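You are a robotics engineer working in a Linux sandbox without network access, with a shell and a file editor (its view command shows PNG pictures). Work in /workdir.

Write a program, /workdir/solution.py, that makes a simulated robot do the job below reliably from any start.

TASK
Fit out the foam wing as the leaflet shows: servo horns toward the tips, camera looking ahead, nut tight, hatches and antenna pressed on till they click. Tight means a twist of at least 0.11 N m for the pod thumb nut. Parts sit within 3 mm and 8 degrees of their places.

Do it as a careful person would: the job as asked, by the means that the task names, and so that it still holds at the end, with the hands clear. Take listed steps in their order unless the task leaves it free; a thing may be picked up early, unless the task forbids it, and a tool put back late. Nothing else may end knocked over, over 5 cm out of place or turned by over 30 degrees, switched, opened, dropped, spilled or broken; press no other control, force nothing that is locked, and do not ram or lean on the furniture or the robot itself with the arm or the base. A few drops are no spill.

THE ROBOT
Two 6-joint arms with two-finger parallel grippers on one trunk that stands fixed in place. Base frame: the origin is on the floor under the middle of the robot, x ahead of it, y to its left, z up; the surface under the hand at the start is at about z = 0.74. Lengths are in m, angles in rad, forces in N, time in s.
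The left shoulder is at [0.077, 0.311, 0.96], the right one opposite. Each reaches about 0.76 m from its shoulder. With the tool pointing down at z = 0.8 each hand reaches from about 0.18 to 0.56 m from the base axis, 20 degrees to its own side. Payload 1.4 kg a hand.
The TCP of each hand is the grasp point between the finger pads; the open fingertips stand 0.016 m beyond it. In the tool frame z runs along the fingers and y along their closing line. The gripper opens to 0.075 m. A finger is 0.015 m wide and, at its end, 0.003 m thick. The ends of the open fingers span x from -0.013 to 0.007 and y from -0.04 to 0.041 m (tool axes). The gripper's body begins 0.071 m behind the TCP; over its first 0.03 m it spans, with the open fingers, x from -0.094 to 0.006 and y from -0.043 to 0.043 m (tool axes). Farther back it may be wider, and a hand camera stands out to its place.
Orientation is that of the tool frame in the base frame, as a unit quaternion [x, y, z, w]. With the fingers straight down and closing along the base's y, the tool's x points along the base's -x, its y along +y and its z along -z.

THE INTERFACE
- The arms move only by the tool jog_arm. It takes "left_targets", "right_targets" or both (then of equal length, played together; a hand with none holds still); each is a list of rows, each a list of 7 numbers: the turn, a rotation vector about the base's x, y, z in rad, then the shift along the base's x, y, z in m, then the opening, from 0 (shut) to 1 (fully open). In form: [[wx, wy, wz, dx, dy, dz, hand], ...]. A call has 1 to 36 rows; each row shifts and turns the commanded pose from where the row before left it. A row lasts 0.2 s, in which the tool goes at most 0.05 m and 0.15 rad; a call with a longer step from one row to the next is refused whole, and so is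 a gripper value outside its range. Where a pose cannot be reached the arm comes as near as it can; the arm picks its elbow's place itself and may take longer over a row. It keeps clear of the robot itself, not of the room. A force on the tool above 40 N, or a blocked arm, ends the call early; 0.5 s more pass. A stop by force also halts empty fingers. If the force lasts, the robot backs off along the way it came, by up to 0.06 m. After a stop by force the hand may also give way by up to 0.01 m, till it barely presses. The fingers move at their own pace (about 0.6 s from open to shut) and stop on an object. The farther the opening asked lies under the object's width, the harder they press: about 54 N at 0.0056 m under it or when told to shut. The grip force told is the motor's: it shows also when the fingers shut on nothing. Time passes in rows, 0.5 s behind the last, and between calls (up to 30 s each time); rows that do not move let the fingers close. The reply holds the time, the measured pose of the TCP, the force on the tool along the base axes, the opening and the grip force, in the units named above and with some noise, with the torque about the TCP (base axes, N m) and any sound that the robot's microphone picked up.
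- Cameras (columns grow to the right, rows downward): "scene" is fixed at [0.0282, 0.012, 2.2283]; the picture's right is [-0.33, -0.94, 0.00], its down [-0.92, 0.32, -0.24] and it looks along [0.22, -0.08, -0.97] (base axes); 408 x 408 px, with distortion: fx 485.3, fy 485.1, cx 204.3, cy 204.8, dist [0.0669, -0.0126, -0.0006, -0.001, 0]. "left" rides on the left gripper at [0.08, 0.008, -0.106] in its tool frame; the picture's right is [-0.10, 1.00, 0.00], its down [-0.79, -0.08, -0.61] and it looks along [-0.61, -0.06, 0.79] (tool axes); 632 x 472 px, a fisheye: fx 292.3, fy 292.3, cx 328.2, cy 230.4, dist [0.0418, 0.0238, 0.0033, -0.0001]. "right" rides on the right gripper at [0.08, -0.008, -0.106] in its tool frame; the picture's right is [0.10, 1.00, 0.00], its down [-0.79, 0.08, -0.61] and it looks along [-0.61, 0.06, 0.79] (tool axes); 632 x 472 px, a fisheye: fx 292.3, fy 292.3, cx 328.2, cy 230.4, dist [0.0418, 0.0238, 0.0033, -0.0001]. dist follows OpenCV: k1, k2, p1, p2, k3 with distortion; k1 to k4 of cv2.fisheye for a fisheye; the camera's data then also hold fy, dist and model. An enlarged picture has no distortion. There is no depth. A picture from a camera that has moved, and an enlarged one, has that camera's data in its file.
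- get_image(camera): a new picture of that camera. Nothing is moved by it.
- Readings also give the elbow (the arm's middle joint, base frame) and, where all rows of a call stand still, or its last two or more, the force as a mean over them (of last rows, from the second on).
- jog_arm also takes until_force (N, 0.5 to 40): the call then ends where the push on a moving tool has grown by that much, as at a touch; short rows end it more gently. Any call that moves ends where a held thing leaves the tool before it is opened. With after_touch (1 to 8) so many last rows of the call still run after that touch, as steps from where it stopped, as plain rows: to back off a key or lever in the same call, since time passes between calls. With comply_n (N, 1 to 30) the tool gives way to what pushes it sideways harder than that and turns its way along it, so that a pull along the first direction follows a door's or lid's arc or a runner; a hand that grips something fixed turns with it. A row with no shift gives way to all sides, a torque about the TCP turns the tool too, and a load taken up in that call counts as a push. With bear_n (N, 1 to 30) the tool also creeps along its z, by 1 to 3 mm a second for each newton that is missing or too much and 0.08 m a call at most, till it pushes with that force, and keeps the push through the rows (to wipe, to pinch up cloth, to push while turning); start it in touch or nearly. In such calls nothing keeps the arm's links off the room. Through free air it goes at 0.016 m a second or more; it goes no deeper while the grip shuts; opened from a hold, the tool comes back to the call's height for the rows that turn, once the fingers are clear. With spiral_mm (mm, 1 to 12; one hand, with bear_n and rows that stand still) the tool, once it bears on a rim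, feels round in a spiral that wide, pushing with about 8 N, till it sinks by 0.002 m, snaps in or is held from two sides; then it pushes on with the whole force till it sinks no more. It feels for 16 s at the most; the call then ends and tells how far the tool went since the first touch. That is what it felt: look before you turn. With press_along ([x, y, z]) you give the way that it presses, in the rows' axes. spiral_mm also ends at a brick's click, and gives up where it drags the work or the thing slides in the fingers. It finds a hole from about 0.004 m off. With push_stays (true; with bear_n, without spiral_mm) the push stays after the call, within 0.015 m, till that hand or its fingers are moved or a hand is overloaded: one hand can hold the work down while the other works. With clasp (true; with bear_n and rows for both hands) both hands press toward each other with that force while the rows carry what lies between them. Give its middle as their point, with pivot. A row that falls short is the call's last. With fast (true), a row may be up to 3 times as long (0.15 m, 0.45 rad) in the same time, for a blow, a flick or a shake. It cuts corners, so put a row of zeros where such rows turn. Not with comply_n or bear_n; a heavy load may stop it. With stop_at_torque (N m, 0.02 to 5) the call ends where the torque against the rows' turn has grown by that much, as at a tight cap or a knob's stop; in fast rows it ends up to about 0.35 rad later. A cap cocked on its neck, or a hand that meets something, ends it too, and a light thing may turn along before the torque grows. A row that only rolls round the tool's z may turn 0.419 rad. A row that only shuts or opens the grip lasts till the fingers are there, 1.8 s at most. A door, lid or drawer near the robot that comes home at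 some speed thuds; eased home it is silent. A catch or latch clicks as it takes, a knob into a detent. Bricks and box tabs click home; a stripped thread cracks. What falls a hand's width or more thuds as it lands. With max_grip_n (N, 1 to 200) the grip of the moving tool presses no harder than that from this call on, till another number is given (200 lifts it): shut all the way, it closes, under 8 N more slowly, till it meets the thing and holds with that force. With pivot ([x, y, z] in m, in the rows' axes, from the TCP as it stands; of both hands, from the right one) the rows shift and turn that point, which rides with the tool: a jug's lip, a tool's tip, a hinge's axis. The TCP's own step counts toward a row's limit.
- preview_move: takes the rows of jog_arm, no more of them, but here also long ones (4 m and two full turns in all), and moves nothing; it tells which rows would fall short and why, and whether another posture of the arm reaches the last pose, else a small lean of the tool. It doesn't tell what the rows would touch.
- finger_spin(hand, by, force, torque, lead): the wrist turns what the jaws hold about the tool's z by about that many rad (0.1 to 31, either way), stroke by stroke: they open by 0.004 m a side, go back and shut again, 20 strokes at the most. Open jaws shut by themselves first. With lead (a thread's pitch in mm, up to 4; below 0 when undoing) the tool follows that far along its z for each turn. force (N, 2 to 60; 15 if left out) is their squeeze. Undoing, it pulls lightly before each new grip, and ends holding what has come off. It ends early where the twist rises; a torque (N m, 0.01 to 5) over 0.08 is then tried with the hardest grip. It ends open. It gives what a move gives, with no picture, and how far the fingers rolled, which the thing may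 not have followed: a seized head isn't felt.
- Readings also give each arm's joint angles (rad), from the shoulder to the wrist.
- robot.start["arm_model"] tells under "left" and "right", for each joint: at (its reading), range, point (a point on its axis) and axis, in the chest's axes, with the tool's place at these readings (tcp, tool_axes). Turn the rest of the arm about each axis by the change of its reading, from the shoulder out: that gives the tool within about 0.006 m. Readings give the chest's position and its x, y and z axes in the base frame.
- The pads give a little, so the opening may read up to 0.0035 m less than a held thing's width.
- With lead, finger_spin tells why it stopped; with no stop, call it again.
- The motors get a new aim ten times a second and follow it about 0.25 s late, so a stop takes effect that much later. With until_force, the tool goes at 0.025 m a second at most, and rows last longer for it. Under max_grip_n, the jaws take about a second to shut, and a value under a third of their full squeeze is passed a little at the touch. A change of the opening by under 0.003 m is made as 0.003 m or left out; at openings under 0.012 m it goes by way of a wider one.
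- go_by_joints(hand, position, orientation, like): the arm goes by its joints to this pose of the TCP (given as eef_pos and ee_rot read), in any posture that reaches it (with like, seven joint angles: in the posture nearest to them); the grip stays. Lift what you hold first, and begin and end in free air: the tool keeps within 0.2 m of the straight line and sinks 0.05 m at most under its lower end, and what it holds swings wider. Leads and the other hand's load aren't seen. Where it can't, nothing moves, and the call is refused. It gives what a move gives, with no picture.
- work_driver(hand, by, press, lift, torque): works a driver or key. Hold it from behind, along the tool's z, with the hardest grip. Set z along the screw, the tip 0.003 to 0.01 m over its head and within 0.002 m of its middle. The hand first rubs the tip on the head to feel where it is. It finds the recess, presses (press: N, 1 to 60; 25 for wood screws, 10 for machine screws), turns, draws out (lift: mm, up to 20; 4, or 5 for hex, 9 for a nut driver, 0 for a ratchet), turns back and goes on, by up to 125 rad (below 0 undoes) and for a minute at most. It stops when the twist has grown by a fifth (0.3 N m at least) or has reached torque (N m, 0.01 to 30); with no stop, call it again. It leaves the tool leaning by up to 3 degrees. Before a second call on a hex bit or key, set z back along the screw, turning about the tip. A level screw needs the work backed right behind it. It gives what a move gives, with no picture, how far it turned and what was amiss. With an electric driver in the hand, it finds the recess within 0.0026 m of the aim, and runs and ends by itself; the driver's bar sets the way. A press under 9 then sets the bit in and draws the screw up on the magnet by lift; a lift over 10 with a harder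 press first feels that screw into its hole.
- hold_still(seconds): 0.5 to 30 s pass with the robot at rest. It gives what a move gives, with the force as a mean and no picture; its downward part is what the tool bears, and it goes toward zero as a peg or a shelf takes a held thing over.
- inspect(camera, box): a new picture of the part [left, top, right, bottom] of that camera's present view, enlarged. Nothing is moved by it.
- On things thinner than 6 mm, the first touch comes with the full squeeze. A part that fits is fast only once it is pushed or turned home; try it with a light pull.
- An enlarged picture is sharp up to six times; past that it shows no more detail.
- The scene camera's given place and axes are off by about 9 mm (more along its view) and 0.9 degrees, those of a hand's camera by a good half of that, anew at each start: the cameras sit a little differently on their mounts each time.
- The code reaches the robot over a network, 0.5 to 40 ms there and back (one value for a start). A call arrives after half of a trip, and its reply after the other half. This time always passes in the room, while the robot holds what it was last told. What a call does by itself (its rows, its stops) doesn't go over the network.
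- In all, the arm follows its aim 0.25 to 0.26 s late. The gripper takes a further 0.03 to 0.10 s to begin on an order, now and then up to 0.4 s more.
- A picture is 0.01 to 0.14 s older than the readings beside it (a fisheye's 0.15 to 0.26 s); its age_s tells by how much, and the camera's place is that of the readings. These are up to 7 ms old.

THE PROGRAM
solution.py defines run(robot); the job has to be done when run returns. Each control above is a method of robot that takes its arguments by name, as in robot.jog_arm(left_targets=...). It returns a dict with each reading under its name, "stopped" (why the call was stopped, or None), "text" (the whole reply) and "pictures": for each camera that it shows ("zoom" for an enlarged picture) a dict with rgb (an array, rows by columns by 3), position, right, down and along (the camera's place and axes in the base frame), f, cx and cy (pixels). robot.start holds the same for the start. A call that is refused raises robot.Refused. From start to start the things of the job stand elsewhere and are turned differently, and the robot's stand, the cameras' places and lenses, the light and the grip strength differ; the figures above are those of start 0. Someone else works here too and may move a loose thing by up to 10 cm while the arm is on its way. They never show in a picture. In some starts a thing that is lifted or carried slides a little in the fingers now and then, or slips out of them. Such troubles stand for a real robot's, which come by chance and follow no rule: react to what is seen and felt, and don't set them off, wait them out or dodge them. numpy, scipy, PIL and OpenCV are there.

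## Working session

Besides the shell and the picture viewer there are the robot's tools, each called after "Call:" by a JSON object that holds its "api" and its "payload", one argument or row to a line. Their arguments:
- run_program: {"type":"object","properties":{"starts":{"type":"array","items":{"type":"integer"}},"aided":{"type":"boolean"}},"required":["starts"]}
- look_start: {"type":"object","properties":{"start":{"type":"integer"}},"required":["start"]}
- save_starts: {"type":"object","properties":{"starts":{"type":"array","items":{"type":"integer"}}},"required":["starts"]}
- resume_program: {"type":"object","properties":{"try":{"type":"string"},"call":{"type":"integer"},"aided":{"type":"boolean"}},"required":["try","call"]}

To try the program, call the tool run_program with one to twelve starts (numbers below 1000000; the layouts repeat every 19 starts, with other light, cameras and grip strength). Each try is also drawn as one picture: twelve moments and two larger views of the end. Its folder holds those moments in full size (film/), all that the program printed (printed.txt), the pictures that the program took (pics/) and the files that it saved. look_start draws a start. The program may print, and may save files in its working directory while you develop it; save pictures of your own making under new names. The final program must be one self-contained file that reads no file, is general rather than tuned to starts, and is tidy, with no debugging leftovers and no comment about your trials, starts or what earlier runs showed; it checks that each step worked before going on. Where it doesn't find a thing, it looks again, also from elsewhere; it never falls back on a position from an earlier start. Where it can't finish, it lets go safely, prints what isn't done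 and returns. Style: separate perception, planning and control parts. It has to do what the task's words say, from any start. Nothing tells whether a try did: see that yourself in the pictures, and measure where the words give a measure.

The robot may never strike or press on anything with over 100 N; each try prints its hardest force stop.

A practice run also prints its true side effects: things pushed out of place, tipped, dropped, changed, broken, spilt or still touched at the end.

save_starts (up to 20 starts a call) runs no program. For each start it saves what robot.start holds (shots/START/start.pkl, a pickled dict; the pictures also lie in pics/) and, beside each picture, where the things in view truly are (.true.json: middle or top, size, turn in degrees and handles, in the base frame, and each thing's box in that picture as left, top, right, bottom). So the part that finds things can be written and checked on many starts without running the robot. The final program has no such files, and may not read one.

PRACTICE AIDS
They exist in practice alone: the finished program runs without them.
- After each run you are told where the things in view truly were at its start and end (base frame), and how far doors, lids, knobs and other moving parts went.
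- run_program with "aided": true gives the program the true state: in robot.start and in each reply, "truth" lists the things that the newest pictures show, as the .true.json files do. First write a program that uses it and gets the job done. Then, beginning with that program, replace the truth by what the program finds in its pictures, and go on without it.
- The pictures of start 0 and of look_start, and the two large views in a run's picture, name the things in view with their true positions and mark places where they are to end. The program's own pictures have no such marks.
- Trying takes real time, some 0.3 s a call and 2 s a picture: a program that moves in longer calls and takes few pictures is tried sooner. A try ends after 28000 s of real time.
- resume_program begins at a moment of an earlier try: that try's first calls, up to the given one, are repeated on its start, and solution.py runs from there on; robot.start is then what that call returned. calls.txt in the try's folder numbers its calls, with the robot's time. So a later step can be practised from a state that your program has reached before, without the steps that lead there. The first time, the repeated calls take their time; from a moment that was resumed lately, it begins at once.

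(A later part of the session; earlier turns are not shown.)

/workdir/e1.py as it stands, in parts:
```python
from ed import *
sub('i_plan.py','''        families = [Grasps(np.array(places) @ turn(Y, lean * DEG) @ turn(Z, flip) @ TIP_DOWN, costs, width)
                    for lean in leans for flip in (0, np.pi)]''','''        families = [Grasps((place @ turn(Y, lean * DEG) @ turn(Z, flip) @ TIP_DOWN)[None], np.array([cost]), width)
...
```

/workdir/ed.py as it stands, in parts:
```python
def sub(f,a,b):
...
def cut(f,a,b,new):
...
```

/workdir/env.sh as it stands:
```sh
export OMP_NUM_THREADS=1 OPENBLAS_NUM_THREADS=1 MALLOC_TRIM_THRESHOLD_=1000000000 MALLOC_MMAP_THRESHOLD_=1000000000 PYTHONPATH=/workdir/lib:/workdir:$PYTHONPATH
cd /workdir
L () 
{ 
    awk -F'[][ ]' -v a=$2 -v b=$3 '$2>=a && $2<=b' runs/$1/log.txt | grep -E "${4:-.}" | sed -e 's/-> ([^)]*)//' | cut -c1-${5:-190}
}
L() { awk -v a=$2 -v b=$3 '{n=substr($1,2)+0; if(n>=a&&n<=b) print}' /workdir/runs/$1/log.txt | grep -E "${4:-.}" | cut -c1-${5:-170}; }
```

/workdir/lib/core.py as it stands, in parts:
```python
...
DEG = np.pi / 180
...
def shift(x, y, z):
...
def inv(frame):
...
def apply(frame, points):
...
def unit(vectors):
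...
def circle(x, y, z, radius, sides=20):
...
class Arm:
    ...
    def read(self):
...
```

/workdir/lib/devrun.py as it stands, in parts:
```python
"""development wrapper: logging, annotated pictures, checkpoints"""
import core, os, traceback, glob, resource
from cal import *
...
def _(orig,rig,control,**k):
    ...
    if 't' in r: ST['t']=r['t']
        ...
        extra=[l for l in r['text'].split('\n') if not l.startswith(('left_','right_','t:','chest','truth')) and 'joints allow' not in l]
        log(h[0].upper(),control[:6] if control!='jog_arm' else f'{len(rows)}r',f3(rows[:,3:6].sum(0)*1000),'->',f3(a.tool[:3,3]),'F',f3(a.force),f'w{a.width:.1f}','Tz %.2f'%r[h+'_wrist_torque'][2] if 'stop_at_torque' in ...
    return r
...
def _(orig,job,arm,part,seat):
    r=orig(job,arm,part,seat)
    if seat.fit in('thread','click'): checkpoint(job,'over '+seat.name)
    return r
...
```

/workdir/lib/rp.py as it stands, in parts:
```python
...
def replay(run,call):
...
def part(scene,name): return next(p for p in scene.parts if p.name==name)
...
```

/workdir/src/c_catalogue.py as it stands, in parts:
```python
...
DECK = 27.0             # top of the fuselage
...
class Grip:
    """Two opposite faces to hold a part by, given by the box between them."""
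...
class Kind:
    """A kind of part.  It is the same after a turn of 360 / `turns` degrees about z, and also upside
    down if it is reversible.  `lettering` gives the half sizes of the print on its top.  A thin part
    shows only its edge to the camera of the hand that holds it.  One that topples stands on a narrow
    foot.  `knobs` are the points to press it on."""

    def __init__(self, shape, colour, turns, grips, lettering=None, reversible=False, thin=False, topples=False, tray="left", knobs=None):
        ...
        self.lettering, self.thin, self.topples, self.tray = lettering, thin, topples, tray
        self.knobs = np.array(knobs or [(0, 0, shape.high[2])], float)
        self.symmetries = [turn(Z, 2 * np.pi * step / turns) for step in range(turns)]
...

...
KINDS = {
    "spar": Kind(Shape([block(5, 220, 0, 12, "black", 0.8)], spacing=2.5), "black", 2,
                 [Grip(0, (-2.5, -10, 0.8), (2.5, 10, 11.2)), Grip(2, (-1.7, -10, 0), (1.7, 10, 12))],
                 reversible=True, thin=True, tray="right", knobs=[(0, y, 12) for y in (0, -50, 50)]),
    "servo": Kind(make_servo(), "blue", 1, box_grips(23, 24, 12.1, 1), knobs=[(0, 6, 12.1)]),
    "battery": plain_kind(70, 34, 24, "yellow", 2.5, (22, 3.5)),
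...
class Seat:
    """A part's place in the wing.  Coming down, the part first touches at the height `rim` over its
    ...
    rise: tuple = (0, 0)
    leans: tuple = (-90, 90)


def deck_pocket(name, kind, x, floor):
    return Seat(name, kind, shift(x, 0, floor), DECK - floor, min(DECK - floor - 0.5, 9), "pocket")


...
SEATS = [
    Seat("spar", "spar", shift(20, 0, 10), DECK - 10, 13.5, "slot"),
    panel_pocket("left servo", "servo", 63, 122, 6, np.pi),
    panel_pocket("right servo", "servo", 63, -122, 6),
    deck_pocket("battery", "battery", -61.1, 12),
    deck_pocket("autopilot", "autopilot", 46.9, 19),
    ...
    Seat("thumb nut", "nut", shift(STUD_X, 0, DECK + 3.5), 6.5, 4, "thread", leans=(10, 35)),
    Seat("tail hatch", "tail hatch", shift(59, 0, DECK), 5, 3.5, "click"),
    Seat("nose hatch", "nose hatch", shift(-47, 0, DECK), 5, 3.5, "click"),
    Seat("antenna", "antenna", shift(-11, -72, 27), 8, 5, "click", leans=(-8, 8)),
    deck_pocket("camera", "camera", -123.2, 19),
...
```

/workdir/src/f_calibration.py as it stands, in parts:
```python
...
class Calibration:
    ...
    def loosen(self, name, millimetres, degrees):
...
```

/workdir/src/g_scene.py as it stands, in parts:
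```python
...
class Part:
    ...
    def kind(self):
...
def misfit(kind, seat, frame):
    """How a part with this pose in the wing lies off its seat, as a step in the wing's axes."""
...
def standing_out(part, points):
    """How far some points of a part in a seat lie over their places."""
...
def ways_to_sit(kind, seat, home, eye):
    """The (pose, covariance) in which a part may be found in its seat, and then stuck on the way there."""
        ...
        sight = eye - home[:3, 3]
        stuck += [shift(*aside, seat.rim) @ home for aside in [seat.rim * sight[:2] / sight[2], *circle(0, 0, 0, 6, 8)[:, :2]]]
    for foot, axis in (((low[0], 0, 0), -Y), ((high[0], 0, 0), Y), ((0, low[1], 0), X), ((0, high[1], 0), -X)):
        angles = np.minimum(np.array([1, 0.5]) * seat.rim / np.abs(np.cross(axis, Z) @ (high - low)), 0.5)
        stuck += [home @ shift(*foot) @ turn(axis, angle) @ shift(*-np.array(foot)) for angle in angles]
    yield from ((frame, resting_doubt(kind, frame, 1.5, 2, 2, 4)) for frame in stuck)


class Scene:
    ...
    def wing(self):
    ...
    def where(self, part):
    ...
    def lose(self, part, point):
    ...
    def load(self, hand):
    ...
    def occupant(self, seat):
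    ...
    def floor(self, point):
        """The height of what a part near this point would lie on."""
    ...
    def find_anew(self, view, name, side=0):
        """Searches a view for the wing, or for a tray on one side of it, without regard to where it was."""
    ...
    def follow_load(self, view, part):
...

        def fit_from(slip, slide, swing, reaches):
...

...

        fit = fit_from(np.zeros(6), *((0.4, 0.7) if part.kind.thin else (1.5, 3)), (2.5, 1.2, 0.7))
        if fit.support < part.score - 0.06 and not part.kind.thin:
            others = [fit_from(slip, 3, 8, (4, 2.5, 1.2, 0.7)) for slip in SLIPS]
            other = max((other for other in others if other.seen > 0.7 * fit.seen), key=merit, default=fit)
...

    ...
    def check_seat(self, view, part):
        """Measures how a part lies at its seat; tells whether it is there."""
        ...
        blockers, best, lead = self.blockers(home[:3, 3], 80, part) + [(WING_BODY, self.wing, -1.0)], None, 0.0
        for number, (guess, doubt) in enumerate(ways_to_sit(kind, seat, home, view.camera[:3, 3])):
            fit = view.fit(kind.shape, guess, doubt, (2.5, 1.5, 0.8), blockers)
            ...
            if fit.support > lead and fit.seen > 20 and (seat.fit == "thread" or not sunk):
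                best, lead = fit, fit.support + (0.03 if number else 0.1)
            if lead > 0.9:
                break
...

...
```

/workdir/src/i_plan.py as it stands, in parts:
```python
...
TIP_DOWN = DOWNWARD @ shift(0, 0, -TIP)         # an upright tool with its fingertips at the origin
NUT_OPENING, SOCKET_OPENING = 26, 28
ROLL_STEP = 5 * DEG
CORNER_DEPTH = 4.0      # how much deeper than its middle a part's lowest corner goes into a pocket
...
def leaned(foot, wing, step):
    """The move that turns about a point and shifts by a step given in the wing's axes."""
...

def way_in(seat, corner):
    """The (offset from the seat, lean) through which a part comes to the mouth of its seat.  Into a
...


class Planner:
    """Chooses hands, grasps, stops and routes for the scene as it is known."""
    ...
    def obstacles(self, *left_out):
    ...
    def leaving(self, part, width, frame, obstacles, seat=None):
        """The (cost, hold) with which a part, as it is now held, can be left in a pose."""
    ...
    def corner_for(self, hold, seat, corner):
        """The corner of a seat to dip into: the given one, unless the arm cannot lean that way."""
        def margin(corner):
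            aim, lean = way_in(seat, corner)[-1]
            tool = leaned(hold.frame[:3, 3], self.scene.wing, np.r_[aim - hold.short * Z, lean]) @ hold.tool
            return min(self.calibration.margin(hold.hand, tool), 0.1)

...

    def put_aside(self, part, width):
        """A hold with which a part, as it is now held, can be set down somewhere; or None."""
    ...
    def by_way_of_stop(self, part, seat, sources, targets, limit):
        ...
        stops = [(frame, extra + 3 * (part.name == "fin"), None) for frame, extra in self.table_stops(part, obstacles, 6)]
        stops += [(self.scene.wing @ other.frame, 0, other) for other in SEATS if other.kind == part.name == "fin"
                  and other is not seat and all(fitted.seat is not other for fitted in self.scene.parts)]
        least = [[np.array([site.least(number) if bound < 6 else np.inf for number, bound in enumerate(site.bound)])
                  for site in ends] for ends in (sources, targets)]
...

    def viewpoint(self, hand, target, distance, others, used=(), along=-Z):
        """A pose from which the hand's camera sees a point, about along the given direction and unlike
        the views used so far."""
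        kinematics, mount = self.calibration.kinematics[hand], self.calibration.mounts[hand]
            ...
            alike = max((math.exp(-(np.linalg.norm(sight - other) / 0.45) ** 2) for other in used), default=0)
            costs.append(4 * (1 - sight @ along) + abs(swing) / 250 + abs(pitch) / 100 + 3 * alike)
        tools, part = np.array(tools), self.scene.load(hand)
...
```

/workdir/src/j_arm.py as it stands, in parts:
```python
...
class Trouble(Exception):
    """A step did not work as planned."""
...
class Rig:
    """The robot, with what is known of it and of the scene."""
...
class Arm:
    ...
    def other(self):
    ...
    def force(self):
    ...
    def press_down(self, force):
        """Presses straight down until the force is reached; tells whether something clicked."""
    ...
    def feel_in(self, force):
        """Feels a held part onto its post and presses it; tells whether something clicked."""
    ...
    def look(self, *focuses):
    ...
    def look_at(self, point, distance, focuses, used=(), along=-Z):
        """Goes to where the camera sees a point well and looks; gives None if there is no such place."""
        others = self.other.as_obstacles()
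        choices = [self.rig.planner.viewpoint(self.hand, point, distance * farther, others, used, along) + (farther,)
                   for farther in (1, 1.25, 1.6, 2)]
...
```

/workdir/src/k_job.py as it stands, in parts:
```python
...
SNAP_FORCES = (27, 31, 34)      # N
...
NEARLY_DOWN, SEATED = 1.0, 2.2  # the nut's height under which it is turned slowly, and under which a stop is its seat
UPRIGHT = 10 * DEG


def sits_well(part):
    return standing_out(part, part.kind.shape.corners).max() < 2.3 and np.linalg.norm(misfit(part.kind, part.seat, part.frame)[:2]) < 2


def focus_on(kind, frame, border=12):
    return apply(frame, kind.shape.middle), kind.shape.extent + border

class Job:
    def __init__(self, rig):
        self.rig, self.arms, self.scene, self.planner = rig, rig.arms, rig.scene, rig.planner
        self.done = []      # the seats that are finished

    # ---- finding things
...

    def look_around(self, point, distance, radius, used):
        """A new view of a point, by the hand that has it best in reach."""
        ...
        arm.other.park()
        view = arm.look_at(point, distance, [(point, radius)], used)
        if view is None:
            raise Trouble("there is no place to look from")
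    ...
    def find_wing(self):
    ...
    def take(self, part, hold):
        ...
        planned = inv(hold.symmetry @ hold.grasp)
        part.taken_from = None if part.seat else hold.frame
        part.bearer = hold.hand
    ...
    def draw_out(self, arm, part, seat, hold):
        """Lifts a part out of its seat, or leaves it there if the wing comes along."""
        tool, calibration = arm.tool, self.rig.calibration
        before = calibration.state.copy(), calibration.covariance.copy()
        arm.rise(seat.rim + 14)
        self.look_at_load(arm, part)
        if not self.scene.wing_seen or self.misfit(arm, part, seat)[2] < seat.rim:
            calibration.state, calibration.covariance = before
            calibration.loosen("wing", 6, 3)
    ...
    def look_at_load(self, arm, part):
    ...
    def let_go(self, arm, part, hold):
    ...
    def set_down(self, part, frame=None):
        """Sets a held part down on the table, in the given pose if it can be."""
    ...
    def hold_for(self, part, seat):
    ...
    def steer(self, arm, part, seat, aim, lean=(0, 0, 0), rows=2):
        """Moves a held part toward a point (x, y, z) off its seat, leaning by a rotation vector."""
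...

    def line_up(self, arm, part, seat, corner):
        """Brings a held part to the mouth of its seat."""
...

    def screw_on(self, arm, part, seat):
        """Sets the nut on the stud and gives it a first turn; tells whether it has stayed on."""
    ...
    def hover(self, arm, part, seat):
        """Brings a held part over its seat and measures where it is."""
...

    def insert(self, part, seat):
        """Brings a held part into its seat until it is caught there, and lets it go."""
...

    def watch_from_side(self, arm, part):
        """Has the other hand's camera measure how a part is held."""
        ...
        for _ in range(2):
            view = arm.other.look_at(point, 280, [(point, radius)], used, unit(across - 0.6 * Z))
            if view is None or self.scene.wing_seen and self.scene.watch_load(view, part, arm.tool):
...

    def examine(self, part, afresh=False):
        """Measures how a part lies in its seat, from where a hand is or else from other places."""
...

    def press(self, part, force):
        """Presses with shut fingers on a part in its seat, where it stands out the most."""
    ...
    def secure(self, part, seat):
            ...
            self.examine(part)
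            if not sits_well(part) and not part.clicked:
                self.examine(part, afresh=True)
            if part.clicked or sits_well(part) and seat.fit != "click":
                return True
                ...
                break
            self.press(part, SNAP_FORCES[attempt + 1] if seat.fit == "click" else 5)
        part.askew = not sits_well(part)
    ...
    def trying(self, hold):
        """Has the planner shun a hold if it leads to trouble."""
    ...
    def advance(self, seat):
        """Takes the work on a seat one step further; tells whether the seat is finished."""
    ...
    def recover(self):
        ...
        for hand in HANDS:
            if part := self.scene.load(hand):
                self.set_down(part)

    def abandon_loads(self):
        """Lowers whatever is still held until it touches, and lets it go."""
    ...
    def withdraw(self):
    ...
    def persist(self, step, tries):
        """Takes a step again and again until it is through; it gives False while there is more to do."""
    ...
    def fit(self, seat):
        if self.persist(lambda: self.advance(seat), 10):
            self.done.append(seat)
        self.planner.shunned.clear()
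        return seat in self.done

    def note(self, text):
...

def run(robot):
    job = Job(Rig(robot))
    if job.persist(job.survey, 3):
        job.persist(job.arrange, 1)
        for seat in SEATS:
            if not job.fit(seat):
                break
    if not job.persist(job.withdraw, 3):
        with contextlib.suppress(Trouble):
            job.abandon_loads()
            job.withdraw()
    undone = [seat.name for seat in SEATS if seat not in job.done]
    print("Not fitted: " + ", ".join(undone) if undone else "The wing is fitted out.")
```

```bash
cd /workdir; source env.sh; cp -r src src_031; python3 - <<'EOF'
from ed import *
# ---- catalogue
sub('c_catalogue.py','[Grip(0, (-2.5, -10, 0.8), (2.5, 10, 11.2)),','[Grip(0, (-2.5, -90, 0.8), (2.5, 90, 11.2)),')
sub('c_catalogue.py','''    down if it is reversible.  `lettering` gives the half sizes of the print on its top.  A thin part
    shows only its edge to the camera of the hand that holds it.  One that topples stands on a narrow
    foot.  `knobs` are the points to press it on."""''','''    down if it is reversible.  `lettering` gives the half sizes of the print on its top.  A thin part
    shows only its edge to the camera of the hand that holds it.  One that topples stands on a narrow
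    foot.  `knobs` are the points to press it on."""''')
sub('c_catalogue.py','''        self.knobs = np.array(''','''        self.slender = thin or topples      # it takes a view from the side to tell how it is held
        self.knobs = np.array(''')
sub('c_catalogue.py','8, 5, "click", leans=(-8, 8))','8, 5, "post", leans=(-8, 8))')
sub('c_catalogue.py','''    leans: tuple = (-90, 90)
''','''    leans: tuple = (-90, 90)

    @property
    def clicks(self):
        return self.fit in ("clips", "post")
''')
sub('c_catalogue.py','''DECK), 5, 3.5, "click"),
    Seat("nose hatch", "nose hatch", shift(-47, 0, DECK), 5, 3.5, "click"),''','''DECK), 5, 3.5, "clips"),
    Seat("nose hatch", "nose hatch", shift(-47, 0, DECK), 5, 3.5, "clips"),''')
# ---- scene
sub('g_scene.py','''        stuck += [shift(*aside, seat.rim) @ home for aside in [seat.rim * sight[:2] / sight[2], *circle(0, 0, 0, 6, 8)[:, :2]]]
''','''        stuck += [shift(*aside, seat.rim) @ home for aside in [seat.rim * sight[:2] / sight[2], *circle(0, 0, 0, 6, 8)[:, :2]]]
    elif seat.kind == "spar":
        stuck += [home @ shift(aside, 0, 0) @ shift(*seat.rim * home[2, :3]) for aside in (-8, -4, 4, 8)]
''')
sub('g_scene.py','''        fit = fit_from(np.zeros(6), *((0.4, 0.7) if part.kind.thin else (1.5, 3)), (2.5, 1.2, 0.7))
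        if fit.support < part.score - 0.06 and not part.kind.thin:
''','''        fit = fit_from(np.zeros(6), *((0.4, 0.7) if part.kind.slender else (1.5, 3)), (2.5, 1.2, 0.7))
        lowest = min(apply(self.where(part), part.kind.shape.corners), key=lambda corner: corner[2])
        if fit.support < part.score - 0.06 and not part.kind.thin and lowest[2] > self.floor(lowest) + 3:
''')
sub('g_scene.py','''                best, lead = fit, fit.support + (0.03 if number else 0.1)
''','''                best, lead = fit, fit.support + 0.03 if number else min(fit.support + 0.1, ceiling)
''')
sub('g_scene.py','''        for number, (guess, doubt) in enumerate(ways_to_sit(''','''        ceiling = 0.7 if part.name == "spar" else 1     # its empty slot looks just like it
        for number, (guess, doubt) in enumerate(ways_to_sit(''')
# ---- planner
cut('i_plan.py','def way_in(seat, corner):','class Planner:','''def slot_axes(seat):
    """The directions along and across a slot."""
    return np.eye(2) if seat.kind == "fin" else np.eye(2)[::-1]


def way_in(seat, corner):
    """The lean of a part, and the offsets from its seat, with which it comes to the seat's mouth.  It
    dips into a pocket with one corner, and into a slot with one end."""
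    body = KINDS[seat.kind].shape.solids[0]
    if seat.fit == "pocket":
        dip = np.minimum((CORNER_DEPTH / 2 - corner * np.array(seat.rise) / 2) / (body.high[:2] - 1), 15 * DEG)
        aside, heights = -2 * corner, (9, 4, 1.7 - 0.65 * body.radius)
    elif seat.fit == "slot":
        along = slot_axes(seat)[0]
        dip, aside, heights = along * (7 if seat.kind == "fin" else 3) * DEG, -4 * corner * along, (12, 6)
    else:
        dip, aside, heights = np.zeros(2), np.zeros(2), (9, 4, 1.5)
    return np.r_[-corner[1] * dip[1], corner[0] * dip[0], 0], [np.r_[aside, seat.rim + height] for height in heights]


''')
sub('i_plan.py','''            aim, lean = way_in(seat, corner)[-1]
            tool = leaned(hold.frame[:3, 3], self.scene.wing, np.r_[aim - hold.short * Z, lean]) @ hold.tool
''','''            step = np.r_[2 * corner, seat.rim - hold.short, way_in(seat, corner)[0]]
            tool = leaned(hold.frame[:3, 3], self.scene.wing, step) @ hold.tool
''')
sub('i_plan.py','''    def put_aside(self, part, width):''','''    def free_sockets(self):
        return [seat for seat in SEATS if seat.kind == "fin" and self.scene.occupant(seat) is None]

    def socket_for(self, part, width):
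        """A free socket in which a fin, which does not stand by itself, can be left as it is now held; or None."""
        costs = [(self.leaving(part, width, self.scene.wing @ seat.frame, self.obstacles(), seat)[0], seat)
                 for seat in self.free_sockets() if part.name == "fin"]
        return min((pair for pair in costs if pair[0] < 7), key=lambda pair: pair[0], default=(0, None))[1]

    def put_aside(self, part, width):''')
sub('i_plan.py','''        stops += [(self.scene.wing @ other.frame, 0, other) for other in SEATS if other.kind == part.name == "fin"
                  and other is not seat and all(fitted.seat is not other for fitted in self.scene.parts)]
''','''        stops += [(self.scene.wing @ other.frame, 0, other) for other in self.free_sockets() if part.name == "fin" and other is not seat]
''')
sub('i_plan.py','''others, used=(), along=-Z):
        """A pose from which the hand's camera sees a point, about along the given direction and unlike
        the views used so far."""''','''others, used=(), ways=DOWN):
        """A pose from which the hand's camera sees a point, about along one of the given directions and
        unlike the views used so far."""''')
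sub('i_plan.py','4 * (1 - sight @ along)','4 * (1 - max(sight @ way for way in ways))')
sub('i_plan.py','''NUT_OPENING, SOCKET''','''DOWN = (-Z,)            # the directions of a view from above
NUT_OPENING, SOCKET''')
sub('j_arm.py','used=(), along=-Z):','used=(), ways=DOWN):')
sub('j_arm.py','others, used, along)','others, used, ways)')
# ---- job
sub('k_job.py','''def sits_well(part):
    return standing_out(part, part.kind.shape.corners).max() < 2.3 and np.linalg.norm(misfit(part.kind, part.seat, part.frame)[:2]) < 2
''','''def sits_well(part):
    """Whether a part is down in its seat.  One that lies level in a pocket cannot but be on the floor."""
    off = misfit(part.kind, part.seat, part.frame)
    level = part.seat.fit == "pocket" and np.linalg.norm(off[3:5]) < 5 * DEG and off[2] < 3.3
    return (level or standing_out(part, part.kind.shape.corners).max() < 2.3) and np.linalg.norm(off[:2]) < 2
''')
sub('k_job.py','''UPRIGHT = 10 * DEG
''','''UPRIGHT = 10 * DEG
LIGHT_TOUCH = 2.5               # N
''')
sub('k_job.py','''        self.done = []      # the seats that are finished
''','''        self.done = []      # the seats on which the work is over
''')
sub('k_job.py','def look_around(self, point, distance, radius, used):','def look_around(self, point, distance, radius, used, ways=DOWN):')
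sub('k_job.py','view = arm.look_at(point, distance, [(point, radius)], used)\n','view = arm.look_at(point, distance, [(point, radius)], used, ways)\n')
sub('k_job.py','part.taken_from = None if part.seat else hold.frame','part.taken_from = None if part.seat or part.name == "fin" else hold.frame')
sub('k_job.py','''        before = calibration.state.copy(), calibration.covariance.copy()
''','''        before, height = (calibration.state.copy(), calibration.covariance.copy()), (inv(self.scene.wing) @ tool)[2, 3]
''')
sub('k_job.py','self.misfit(arm, part, seat)[2] < seat.rim:\n','(inv(self.scene.wing) @ arm.tool)[2, 3] - height < 0.4 * (arm.tool - tool)[2, 3]:\n')
cut('k_job.py','    def line_up(self','    def screw_on(self','''    def sink(self, arm, part, seat, aim, lean=(0, 0, 0), stride=4):
        """Lowers a held part in short steps, until it is at a point or rests lightly on something."""
        at, lag, free = self.misfit(arm, part, seat), 0, min(arm.force[2], 1)
        while at[2] > aim[2] + 0.5 and lag < 7 and arm.force[2] - free < LIGHT_TOUCH:
            height = max(aim[2] - 1, at[2] - stride)
            at = self.steer(arm, part, seat, np.r_[aim[:2], height], lean)
            lag += at[2] - height
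        return at

    def line_up(self, arm, part, seat, aims, lean):
        """Brings a held part to the mouth of its seat."""
        for number, aim in enumerate(aims):
            self.steer(arm, part, seat, aim, lean, 3 if number else 4)
            if number == 0 or number == 1 and seat.fit not in ("pocket", "slot"):
                self.look_at_load(arm, part)

    def feel_for(self, arm, part, seat, aim, lean, across):
        """Lowers a held part to a point in its seat.  Where it lands on the rim, it is drawn to and
        fro there; tells whether it has sunk in."""
        at = self.sink(arm, part, seat, aim, lean, 3)
        side = -1 if at[:2] @ across > 0 else 1
        for offset in side * np.array([2, 3, 0, -2.5, -4, 0, 4]):
            if at[2] < aim[2] + 2.2:
                break
            bearing = np.clip(1.5 - arm.force[2], -1, 1.5)
            at = self.steer(arm, part, seat, np.r_[aim[:2] + offset * across, at[2] - bearing], lean, 4)
        return at[2] < aim[2] + 2.2

    def push_to_walls(self, arm, part, seat, way, height, lean):
        """Pushes a part that has dipped into its seat against the walls that the signs in `way` name."""
        at = self.misfit(arm, part, seat)
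        for _ in range(3):
            aside = np.where(way, way * np.maximum(at[:2] * way, 2), at[:2])
            at = self.steer(arm, part, seat, np.r_[aside, height], lean, 4)
            if np.all(at[:2] * way >= 0.6 * np.abs(way)):
                break
        return at[:2] + 0.5 * way

    def lower_in(self, arm, part, seat, aside, short, lean=(0, 0, 0)):
        """Lowers a held part from the mouth of its seat as far as the fingers can follow; tells whether it is caught."""
        depth, limit = max(short - 3, 0), max(seat.caught - 1.5, short - 0.5)
        at = self.steer(arm, part, seat, np.r_[aside, max(seat.rim - 3, depth - 1)], lean, 4)
        at = self.sink(arm, part, seat, np.r_[at[:2], depth], lean, 6)
        if at[2] > depth + 1 and seat.fit in ("pocket", "slot"):
            at = self.steer(arm, part, seat, np.r_[at[:2] - np.clip(aside, -1, 1), at[2] - 2], lean)
        if seat.fit == "pocket" and limit + 1 > at[2] > max(depth, limit - 3.5):
            self.rig.calibration.loosen("wing", 1.8, 0.5)
            self.look_at_load(arm, part)
            at = self.misfit(arm, part, seat)
            return at[2] < limit + 1 and np.abs(at[:2]).max() < (2.5 if at[2] < seat.caught - 1.5 else 1.3)
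        return at[2] < limit

    def slot_in(self, arm, part, seat, corner, lean, short):
        """Dips a held part into its slot and lowers it along the slot's end; tells whether it is caught.
        The spar, which the fingers cannot follow far, is let go with its end still dipped."""
        along, across = slot_axes(seat)
        height = seat.rim - (1 if part.name == "fin" else 4)
        if not self.feel_for(arm, part, seat, np.r_[-4 * corner * along, height], lean, across):
            return False
        aside = self.push_to_walls(arm, part, seat, corner * along, height, lean)
        return self.lower_in(arm, part, seat, aside, short, lean * (part.name == "spar"))

    def snap_on(self, arm, part, seat, feeling):
        """Presses a held part home, if need be after feeling for its clips; tells whether it went on."""
        if seat.fit == "clips":
            self.steer(arm, part, seat, np.r_[0, 0, seat.rim - 2], rows=3)
        elif not self.feel_for(arm, part, seat, np.r_[0, 0, seat.rim - 4.5], np.zeros(3), unit((inv(self.scene.wing) @ arm.tool)[:2, 0])):
            return False
        part.clicked = feeling and arm.feel_in(SNAP_FORCES[0]) or arm.press_down(SNAP_FORCES[0])
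        self.rig.calibration.loosen("wing", 2, 0.6)
        if part.clicked:
            return True
        self.look_at_load(arm, part)
        at = self.misfit(arm, part, seat)
        return at[2] < seat.caught - 1.5 and np.linalg.norm(at[:2]) < 2

''')
cut('k_job.py','    def insert(self','    def watch_from_side','''    def enter(self, arm, part, seat, hold, corner, feeling):
        """One attempt to bring a held part from over its seat into it; tells whether it is caught."""
        lean, aims = way_in(seat, corner)
        self.line_up(arm, part, seat, aims, lean)
        if seat.fit == "thread":
            return self.screw_on(arm, part, seat)
        if seat.clicks and arm.tool[2, 2] < -math.cos(UPRIGHT):
            return self.snap_on(arm, part, seat, feeling and seat.fit == "clips")
        if seat.fit == "slot":
            return self.slot_in(arm, part, seat, corner, lean, hold.short)
        aside = self.push_to_walls(arm, part, seat, corner, aims[-1][2] - 0.5, lean) if seat.fit == "pocket" else np.zeros(2)
        return self.lower_in(arm, part, seat, aside, hold.short)

    def insert(self, part, seat):
        """Brings a held part into its seat until it is caught there, and lets it go."""
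        arm = self.arms[part.bearer]
        for attempt, corner in enumerate(np.array([(1, 1), (-1, -1), (1, 1), (1, -1), (-1, 1)])):
            seen = self.hover(arm, part, seat)
            if not seen:
                self.find_wing()
                self.hover(arm, part, seat)
            if not seen or part.in_doubt or part.kind.slender or attempt == 2:
                self.watch_from_side(arm, part)
            hold = self.hold_for(part, seat)
            caught = self.enter(arm, part, seat, hold, self.planner.corner_for(hold, seat, corner), attempt > 1)
            self.rig.calibration.loosen("wing", 1.8, 0.5)
            if caught:
                self.let_go(arm, part, hold)
                part.bearer, part.frame, part.seat, part.askew = "wing", seat.frame @ hold.symmetry, seat, False
                return
            self.draw_out(arm, part, seat, hold)
        raise Trouble(f"the {part.name} does not go in")

''')
sub('k_job.py','used, unit(across - 0.6 * Z))','used, [unit(across - 0.6 * Z)])')
cut('k_job.py','    def examine(self','    def press(self','''    def examine(self, part, aslant=False):
        """Measures how a part lies in its seat: from where a hand is, or else aslant, which tells heights better."""
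        scene, used = self.scene, []
        point, radius = focus_on(part.kind, scene.where(part))
        arm = min(self.arms.values(), key=lambda arm: np.linalg.norm(arm.tool[:3, 3] - point))
        if np.linalg.norm(arm.tool[:3, 3] - point) < 130 and not aslant and not part.kind.thin:
            view = arm.look((point, radius))
            if scene.wing_seen and scene.check_seat(view, part):
                return
        sides = slot_axes(part.seat)[1:] if part.kind.thin else np.eye(2)
        ways = [unit(scene.wing[:3, :2] @ side - 1.1 * Z) for side in np.vstack([sides, -sides])]
        for _ in range(2):
            view = self.look_around(point, 200, radius, used, ways)
            if (scene.wing_seen or scene.find_anew(view, "wing")) and scene.check_seat(view, part):
                return
        scene.lose(part, point)
        raise Trouble(f"the {part.name} is not in its place")

''')
sub('k_job.py','''            if not sits_well(part) and not part.clicked:
                self.examine(part, afresh=True)
            if part.clicked or sits_well(part) and seat.fit != "click":''','''            if not (sits_well(part) or part.clicked or part.kind.thin):
                self.examine(part, aslant=True)
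            if part.clicked or sits_well(part) and not seat.clicks:''')
sub('k_job.py','if seat.fit == "click" else 5)','if seat.clicks else 5)')
sub('k_job.py','''            if part := self.scene.load(hand):
                self.set_down(part)
''','''            if (part := self.scene.load(hand)) and (socket := self.planner.socket_for(part, self.arms[hand].grip_width)):
                with self.trying(self.hold_for(part, socket)):
                    self.insert(part, socket)
            elif part:
                self.set_down(part)
''')
sub('k_job.py','''        if self.persist(lambda: self.advance(seat), 10):
            self.done.append(seat)
        self.planner.shunned.clear()
        return seat in self.done
''','''        """Works on a seat; tells whether it is finished."""
        finished = self.persist(lambda: self.advance(seat), 10)
        self.done.append(seat)
        self.planner.shunned.clear()
        return finished
''')
cut('k_job.py','def run(robot):',None,'''def run(robot):
    job, undone = Job(Rig(robot)), list(SEATS)
    if job.persist(job.survey, 3):
        job.persist(job.arrange, 1)
        for seat in SEATS:
            if job.fit(seat):
                undone.remove(seat)
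            elif job.scene.occupant(seat) is None:
                break
    if not job.persist(job.withdraw, 3):
        with contextlib.suppress(Trouble):
            job.abandon_loads()
            job.withdraw()
    print("Not done: " + ", ".join(seat.name for seat in undone) if undone else "The wing is fitted out.")
''')
EOF
grep -n '"click"' src/*.py; python3 build.py; cat dev_sol.sh; grep -n "def place" -A8 src/f_calibration.py; python3 t18.py | grep -E "spar|Counter|FALSE" | cut -c1-150
```

```text
src/j_arm.py:34:        self.clicks += any("heard" in line and ("click" in line or "snap" in line) for line in reply["text"].splitlines())
#!/bin/bash
# dev_sol.sh 'python slice/expr of SEATS' cap
cat > /workdir/solution.py <<EOT
import sys,os; sys.path[:0]=['/workdir/lib','/workdir']; os.environ['OMP_NUM_THREADS']=os.environ['OPENBLAS_NUM_THREADS']='1'
from devrun import *
START=int(os.getcwd().split('start')[-1])
@guarded
def run(robot):
    ST['cap']=${2:-3600}; job=Job(Rig(robot)); ST['job']=job; job.persist(job.survey,3); job.persist(job.arrange,1)
    bad=[s.name for s in $1 if not job.fit(s)]
    checkpoint(job,'end'); job.persist(job.withdraw,3)
    print('NOT DONE',bad)
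EOT
54:    def place(self, name):
55-        x, y, angle = self.state[self.slot[name]:][:3]
56-        return shift(x, y, TABLE) @ turn(Z, angle)
57-
58-    def put(self, name, frame):
59-        """Takes a rough pose for a thing and forgets what was known of it."""
60-        span = slice(self.slot[name], self.slot[name] + 3)
61-        self.state[span] = (*frame[:2, 3], heading(frame))
62-        self.covariance[span], self.covariance[:, span] = 0, 0
027_13 174 tail hatch True 0.69 (-1.1 -1.5 -0.8 | -2.3 -1.7 1.0) top 0.8 | true top 3.0 xy [-0. -0.] tilt 2 <<< FALSE OK
031_11 75 spar True 0.87 (-0.2 0.1 4.2 | -2.6 -0.1 0.2) top 9.2 | true top 17.0 xy [5. 4.] tilt 0 < pose
031_13 39 spar True 0.85 (0.6 0.7 9.1 | -2.3 -4.5 0.1) top 13.5 | true top 11.0 xy [0. 2.] tilt 5 < pose
031_13 970 left fin True 0.66 (-1.0 -0.0 0.7 | -0.2 0.9 0.4) top 0.4 | true top 8.7 xy [2. 2.] tilt 7 <<< FALSE OK
031_6 58 spar True 0.85 (0.4 1.3 8.6 | -2.3 -3.3 0.2) top 13.0 | true top 0.0 xy [-1.  1.] tilt 0 << miss
031_7 46 spar True 0.87 (0.3 0.1 8.4 | -4.9 -2.4 0.4) top 17.8 | true top 0.0 xy [ 0. -0.] tilt 0 << miss
Counter({'': 138, '< pose': 20, '<< miss': 18, '<<< FALSE OK': 2}) mean t 0.41
```

```bash
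cd /workdir; source env.sh; python3 - <<'EOF'
from ed import *
sub('g_scene.py','''        lowest = min(apply(self.where(part), part.kind.shape.corners), key=lambda corner: corner[2])
''','''        lowest = min(apply(view.camera @ fit.frame, part.kind.shape.corners), key=lambda corner: corner[2])
''')
s=open('lib/devrun.py').read()
s=s.replace("if seat.fit in('thread','click'): checkpoint","if seat.fit in('thread','clips','post','slot'): checkpoint")
s=s.replace("' '.join(extra)[:400])","re.sub(r'stops so far.*? N','',' '.join(extra))[:400])").replace("import core, os,","import core, re, os,")
open('lib/devrun.py','w').write(s)
EOF
python3 build.py; python3 - <<'EOF'
from rp import *
scene,view=replay('031_13',251); p=scene.load('left'); print(p.score)
scene,view=replay('031_13',204); p=scene.load('left'); print(p.score,p.in_doubt)
for s in SEATS: l,a=way_in(s,np.array([1,1])); print(s.name,np.round(l/DEG,1),np.round(a[-1],1),round(s.rim,1),round(s.caught,1))
EOF
python3 -m pyflakes lib/core.py 2>/dev/null | head; ./dev_sol.sh '[SEATS[i] for i in (0,6,7,8,13,15,16)]' 3000
```

```text
0.8091339132692944
0.5496959447844423 False
spar [-3.  0.  0.] [-0. -4. 23.] 17.0 13.5
left servo [-9.8 15.   0. ] [-2.  -2.  10.4] 9.4 6.9
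right servo [-11.1  15.    0. ] [-2.  -2.  10.4] 9.4 6.9
battery [-7.2  3.4  0. ] [-2.  -2.  15.1] 15.0 9
autopilot [-6.7  9.5  0. ] [-2.  -2.   9.1] 8.0 7.5
radio receiver [-8.8 15.   0. ] [-2.  -2.   9.2] 8.0 7.5
motor driver [-6.7 15.   0. ] [-2.  -2.   7.7] 8.0 7.5
video transmitter [-4.6  7.8  0. ] [-2.  -2.  11.1] 10.1 8.8
satellite receiver [-14.7   9.5   0. ] [-2.  -2.  11.2] 10.2 9.0
motor pod [-0.  0.  0.] [ 0.   0.  11.5] 10 3
thumb nut [-0.  0.  0.] [0. 0. 8.] 6.5 4
tail hatch [-0.  0.  0.] [0.  0.  6.5] 5 3.5
nose hatch [-0.  0.  0.] [0.  0.  6.5] 5 3.5
antenna [-0.  0.  0.] [0.  0.  9.5] 8 5
camera [-12.7  14.3   0. ] [-2.  -2.   9.2] 8.0 7.5
right fin [-0.  7.  0.] [-4.  -0.  24.5] 18.5 13.5
left fin [-0.  7.  0.] [-4.  -0.  24.5] 18.5 13.5
```

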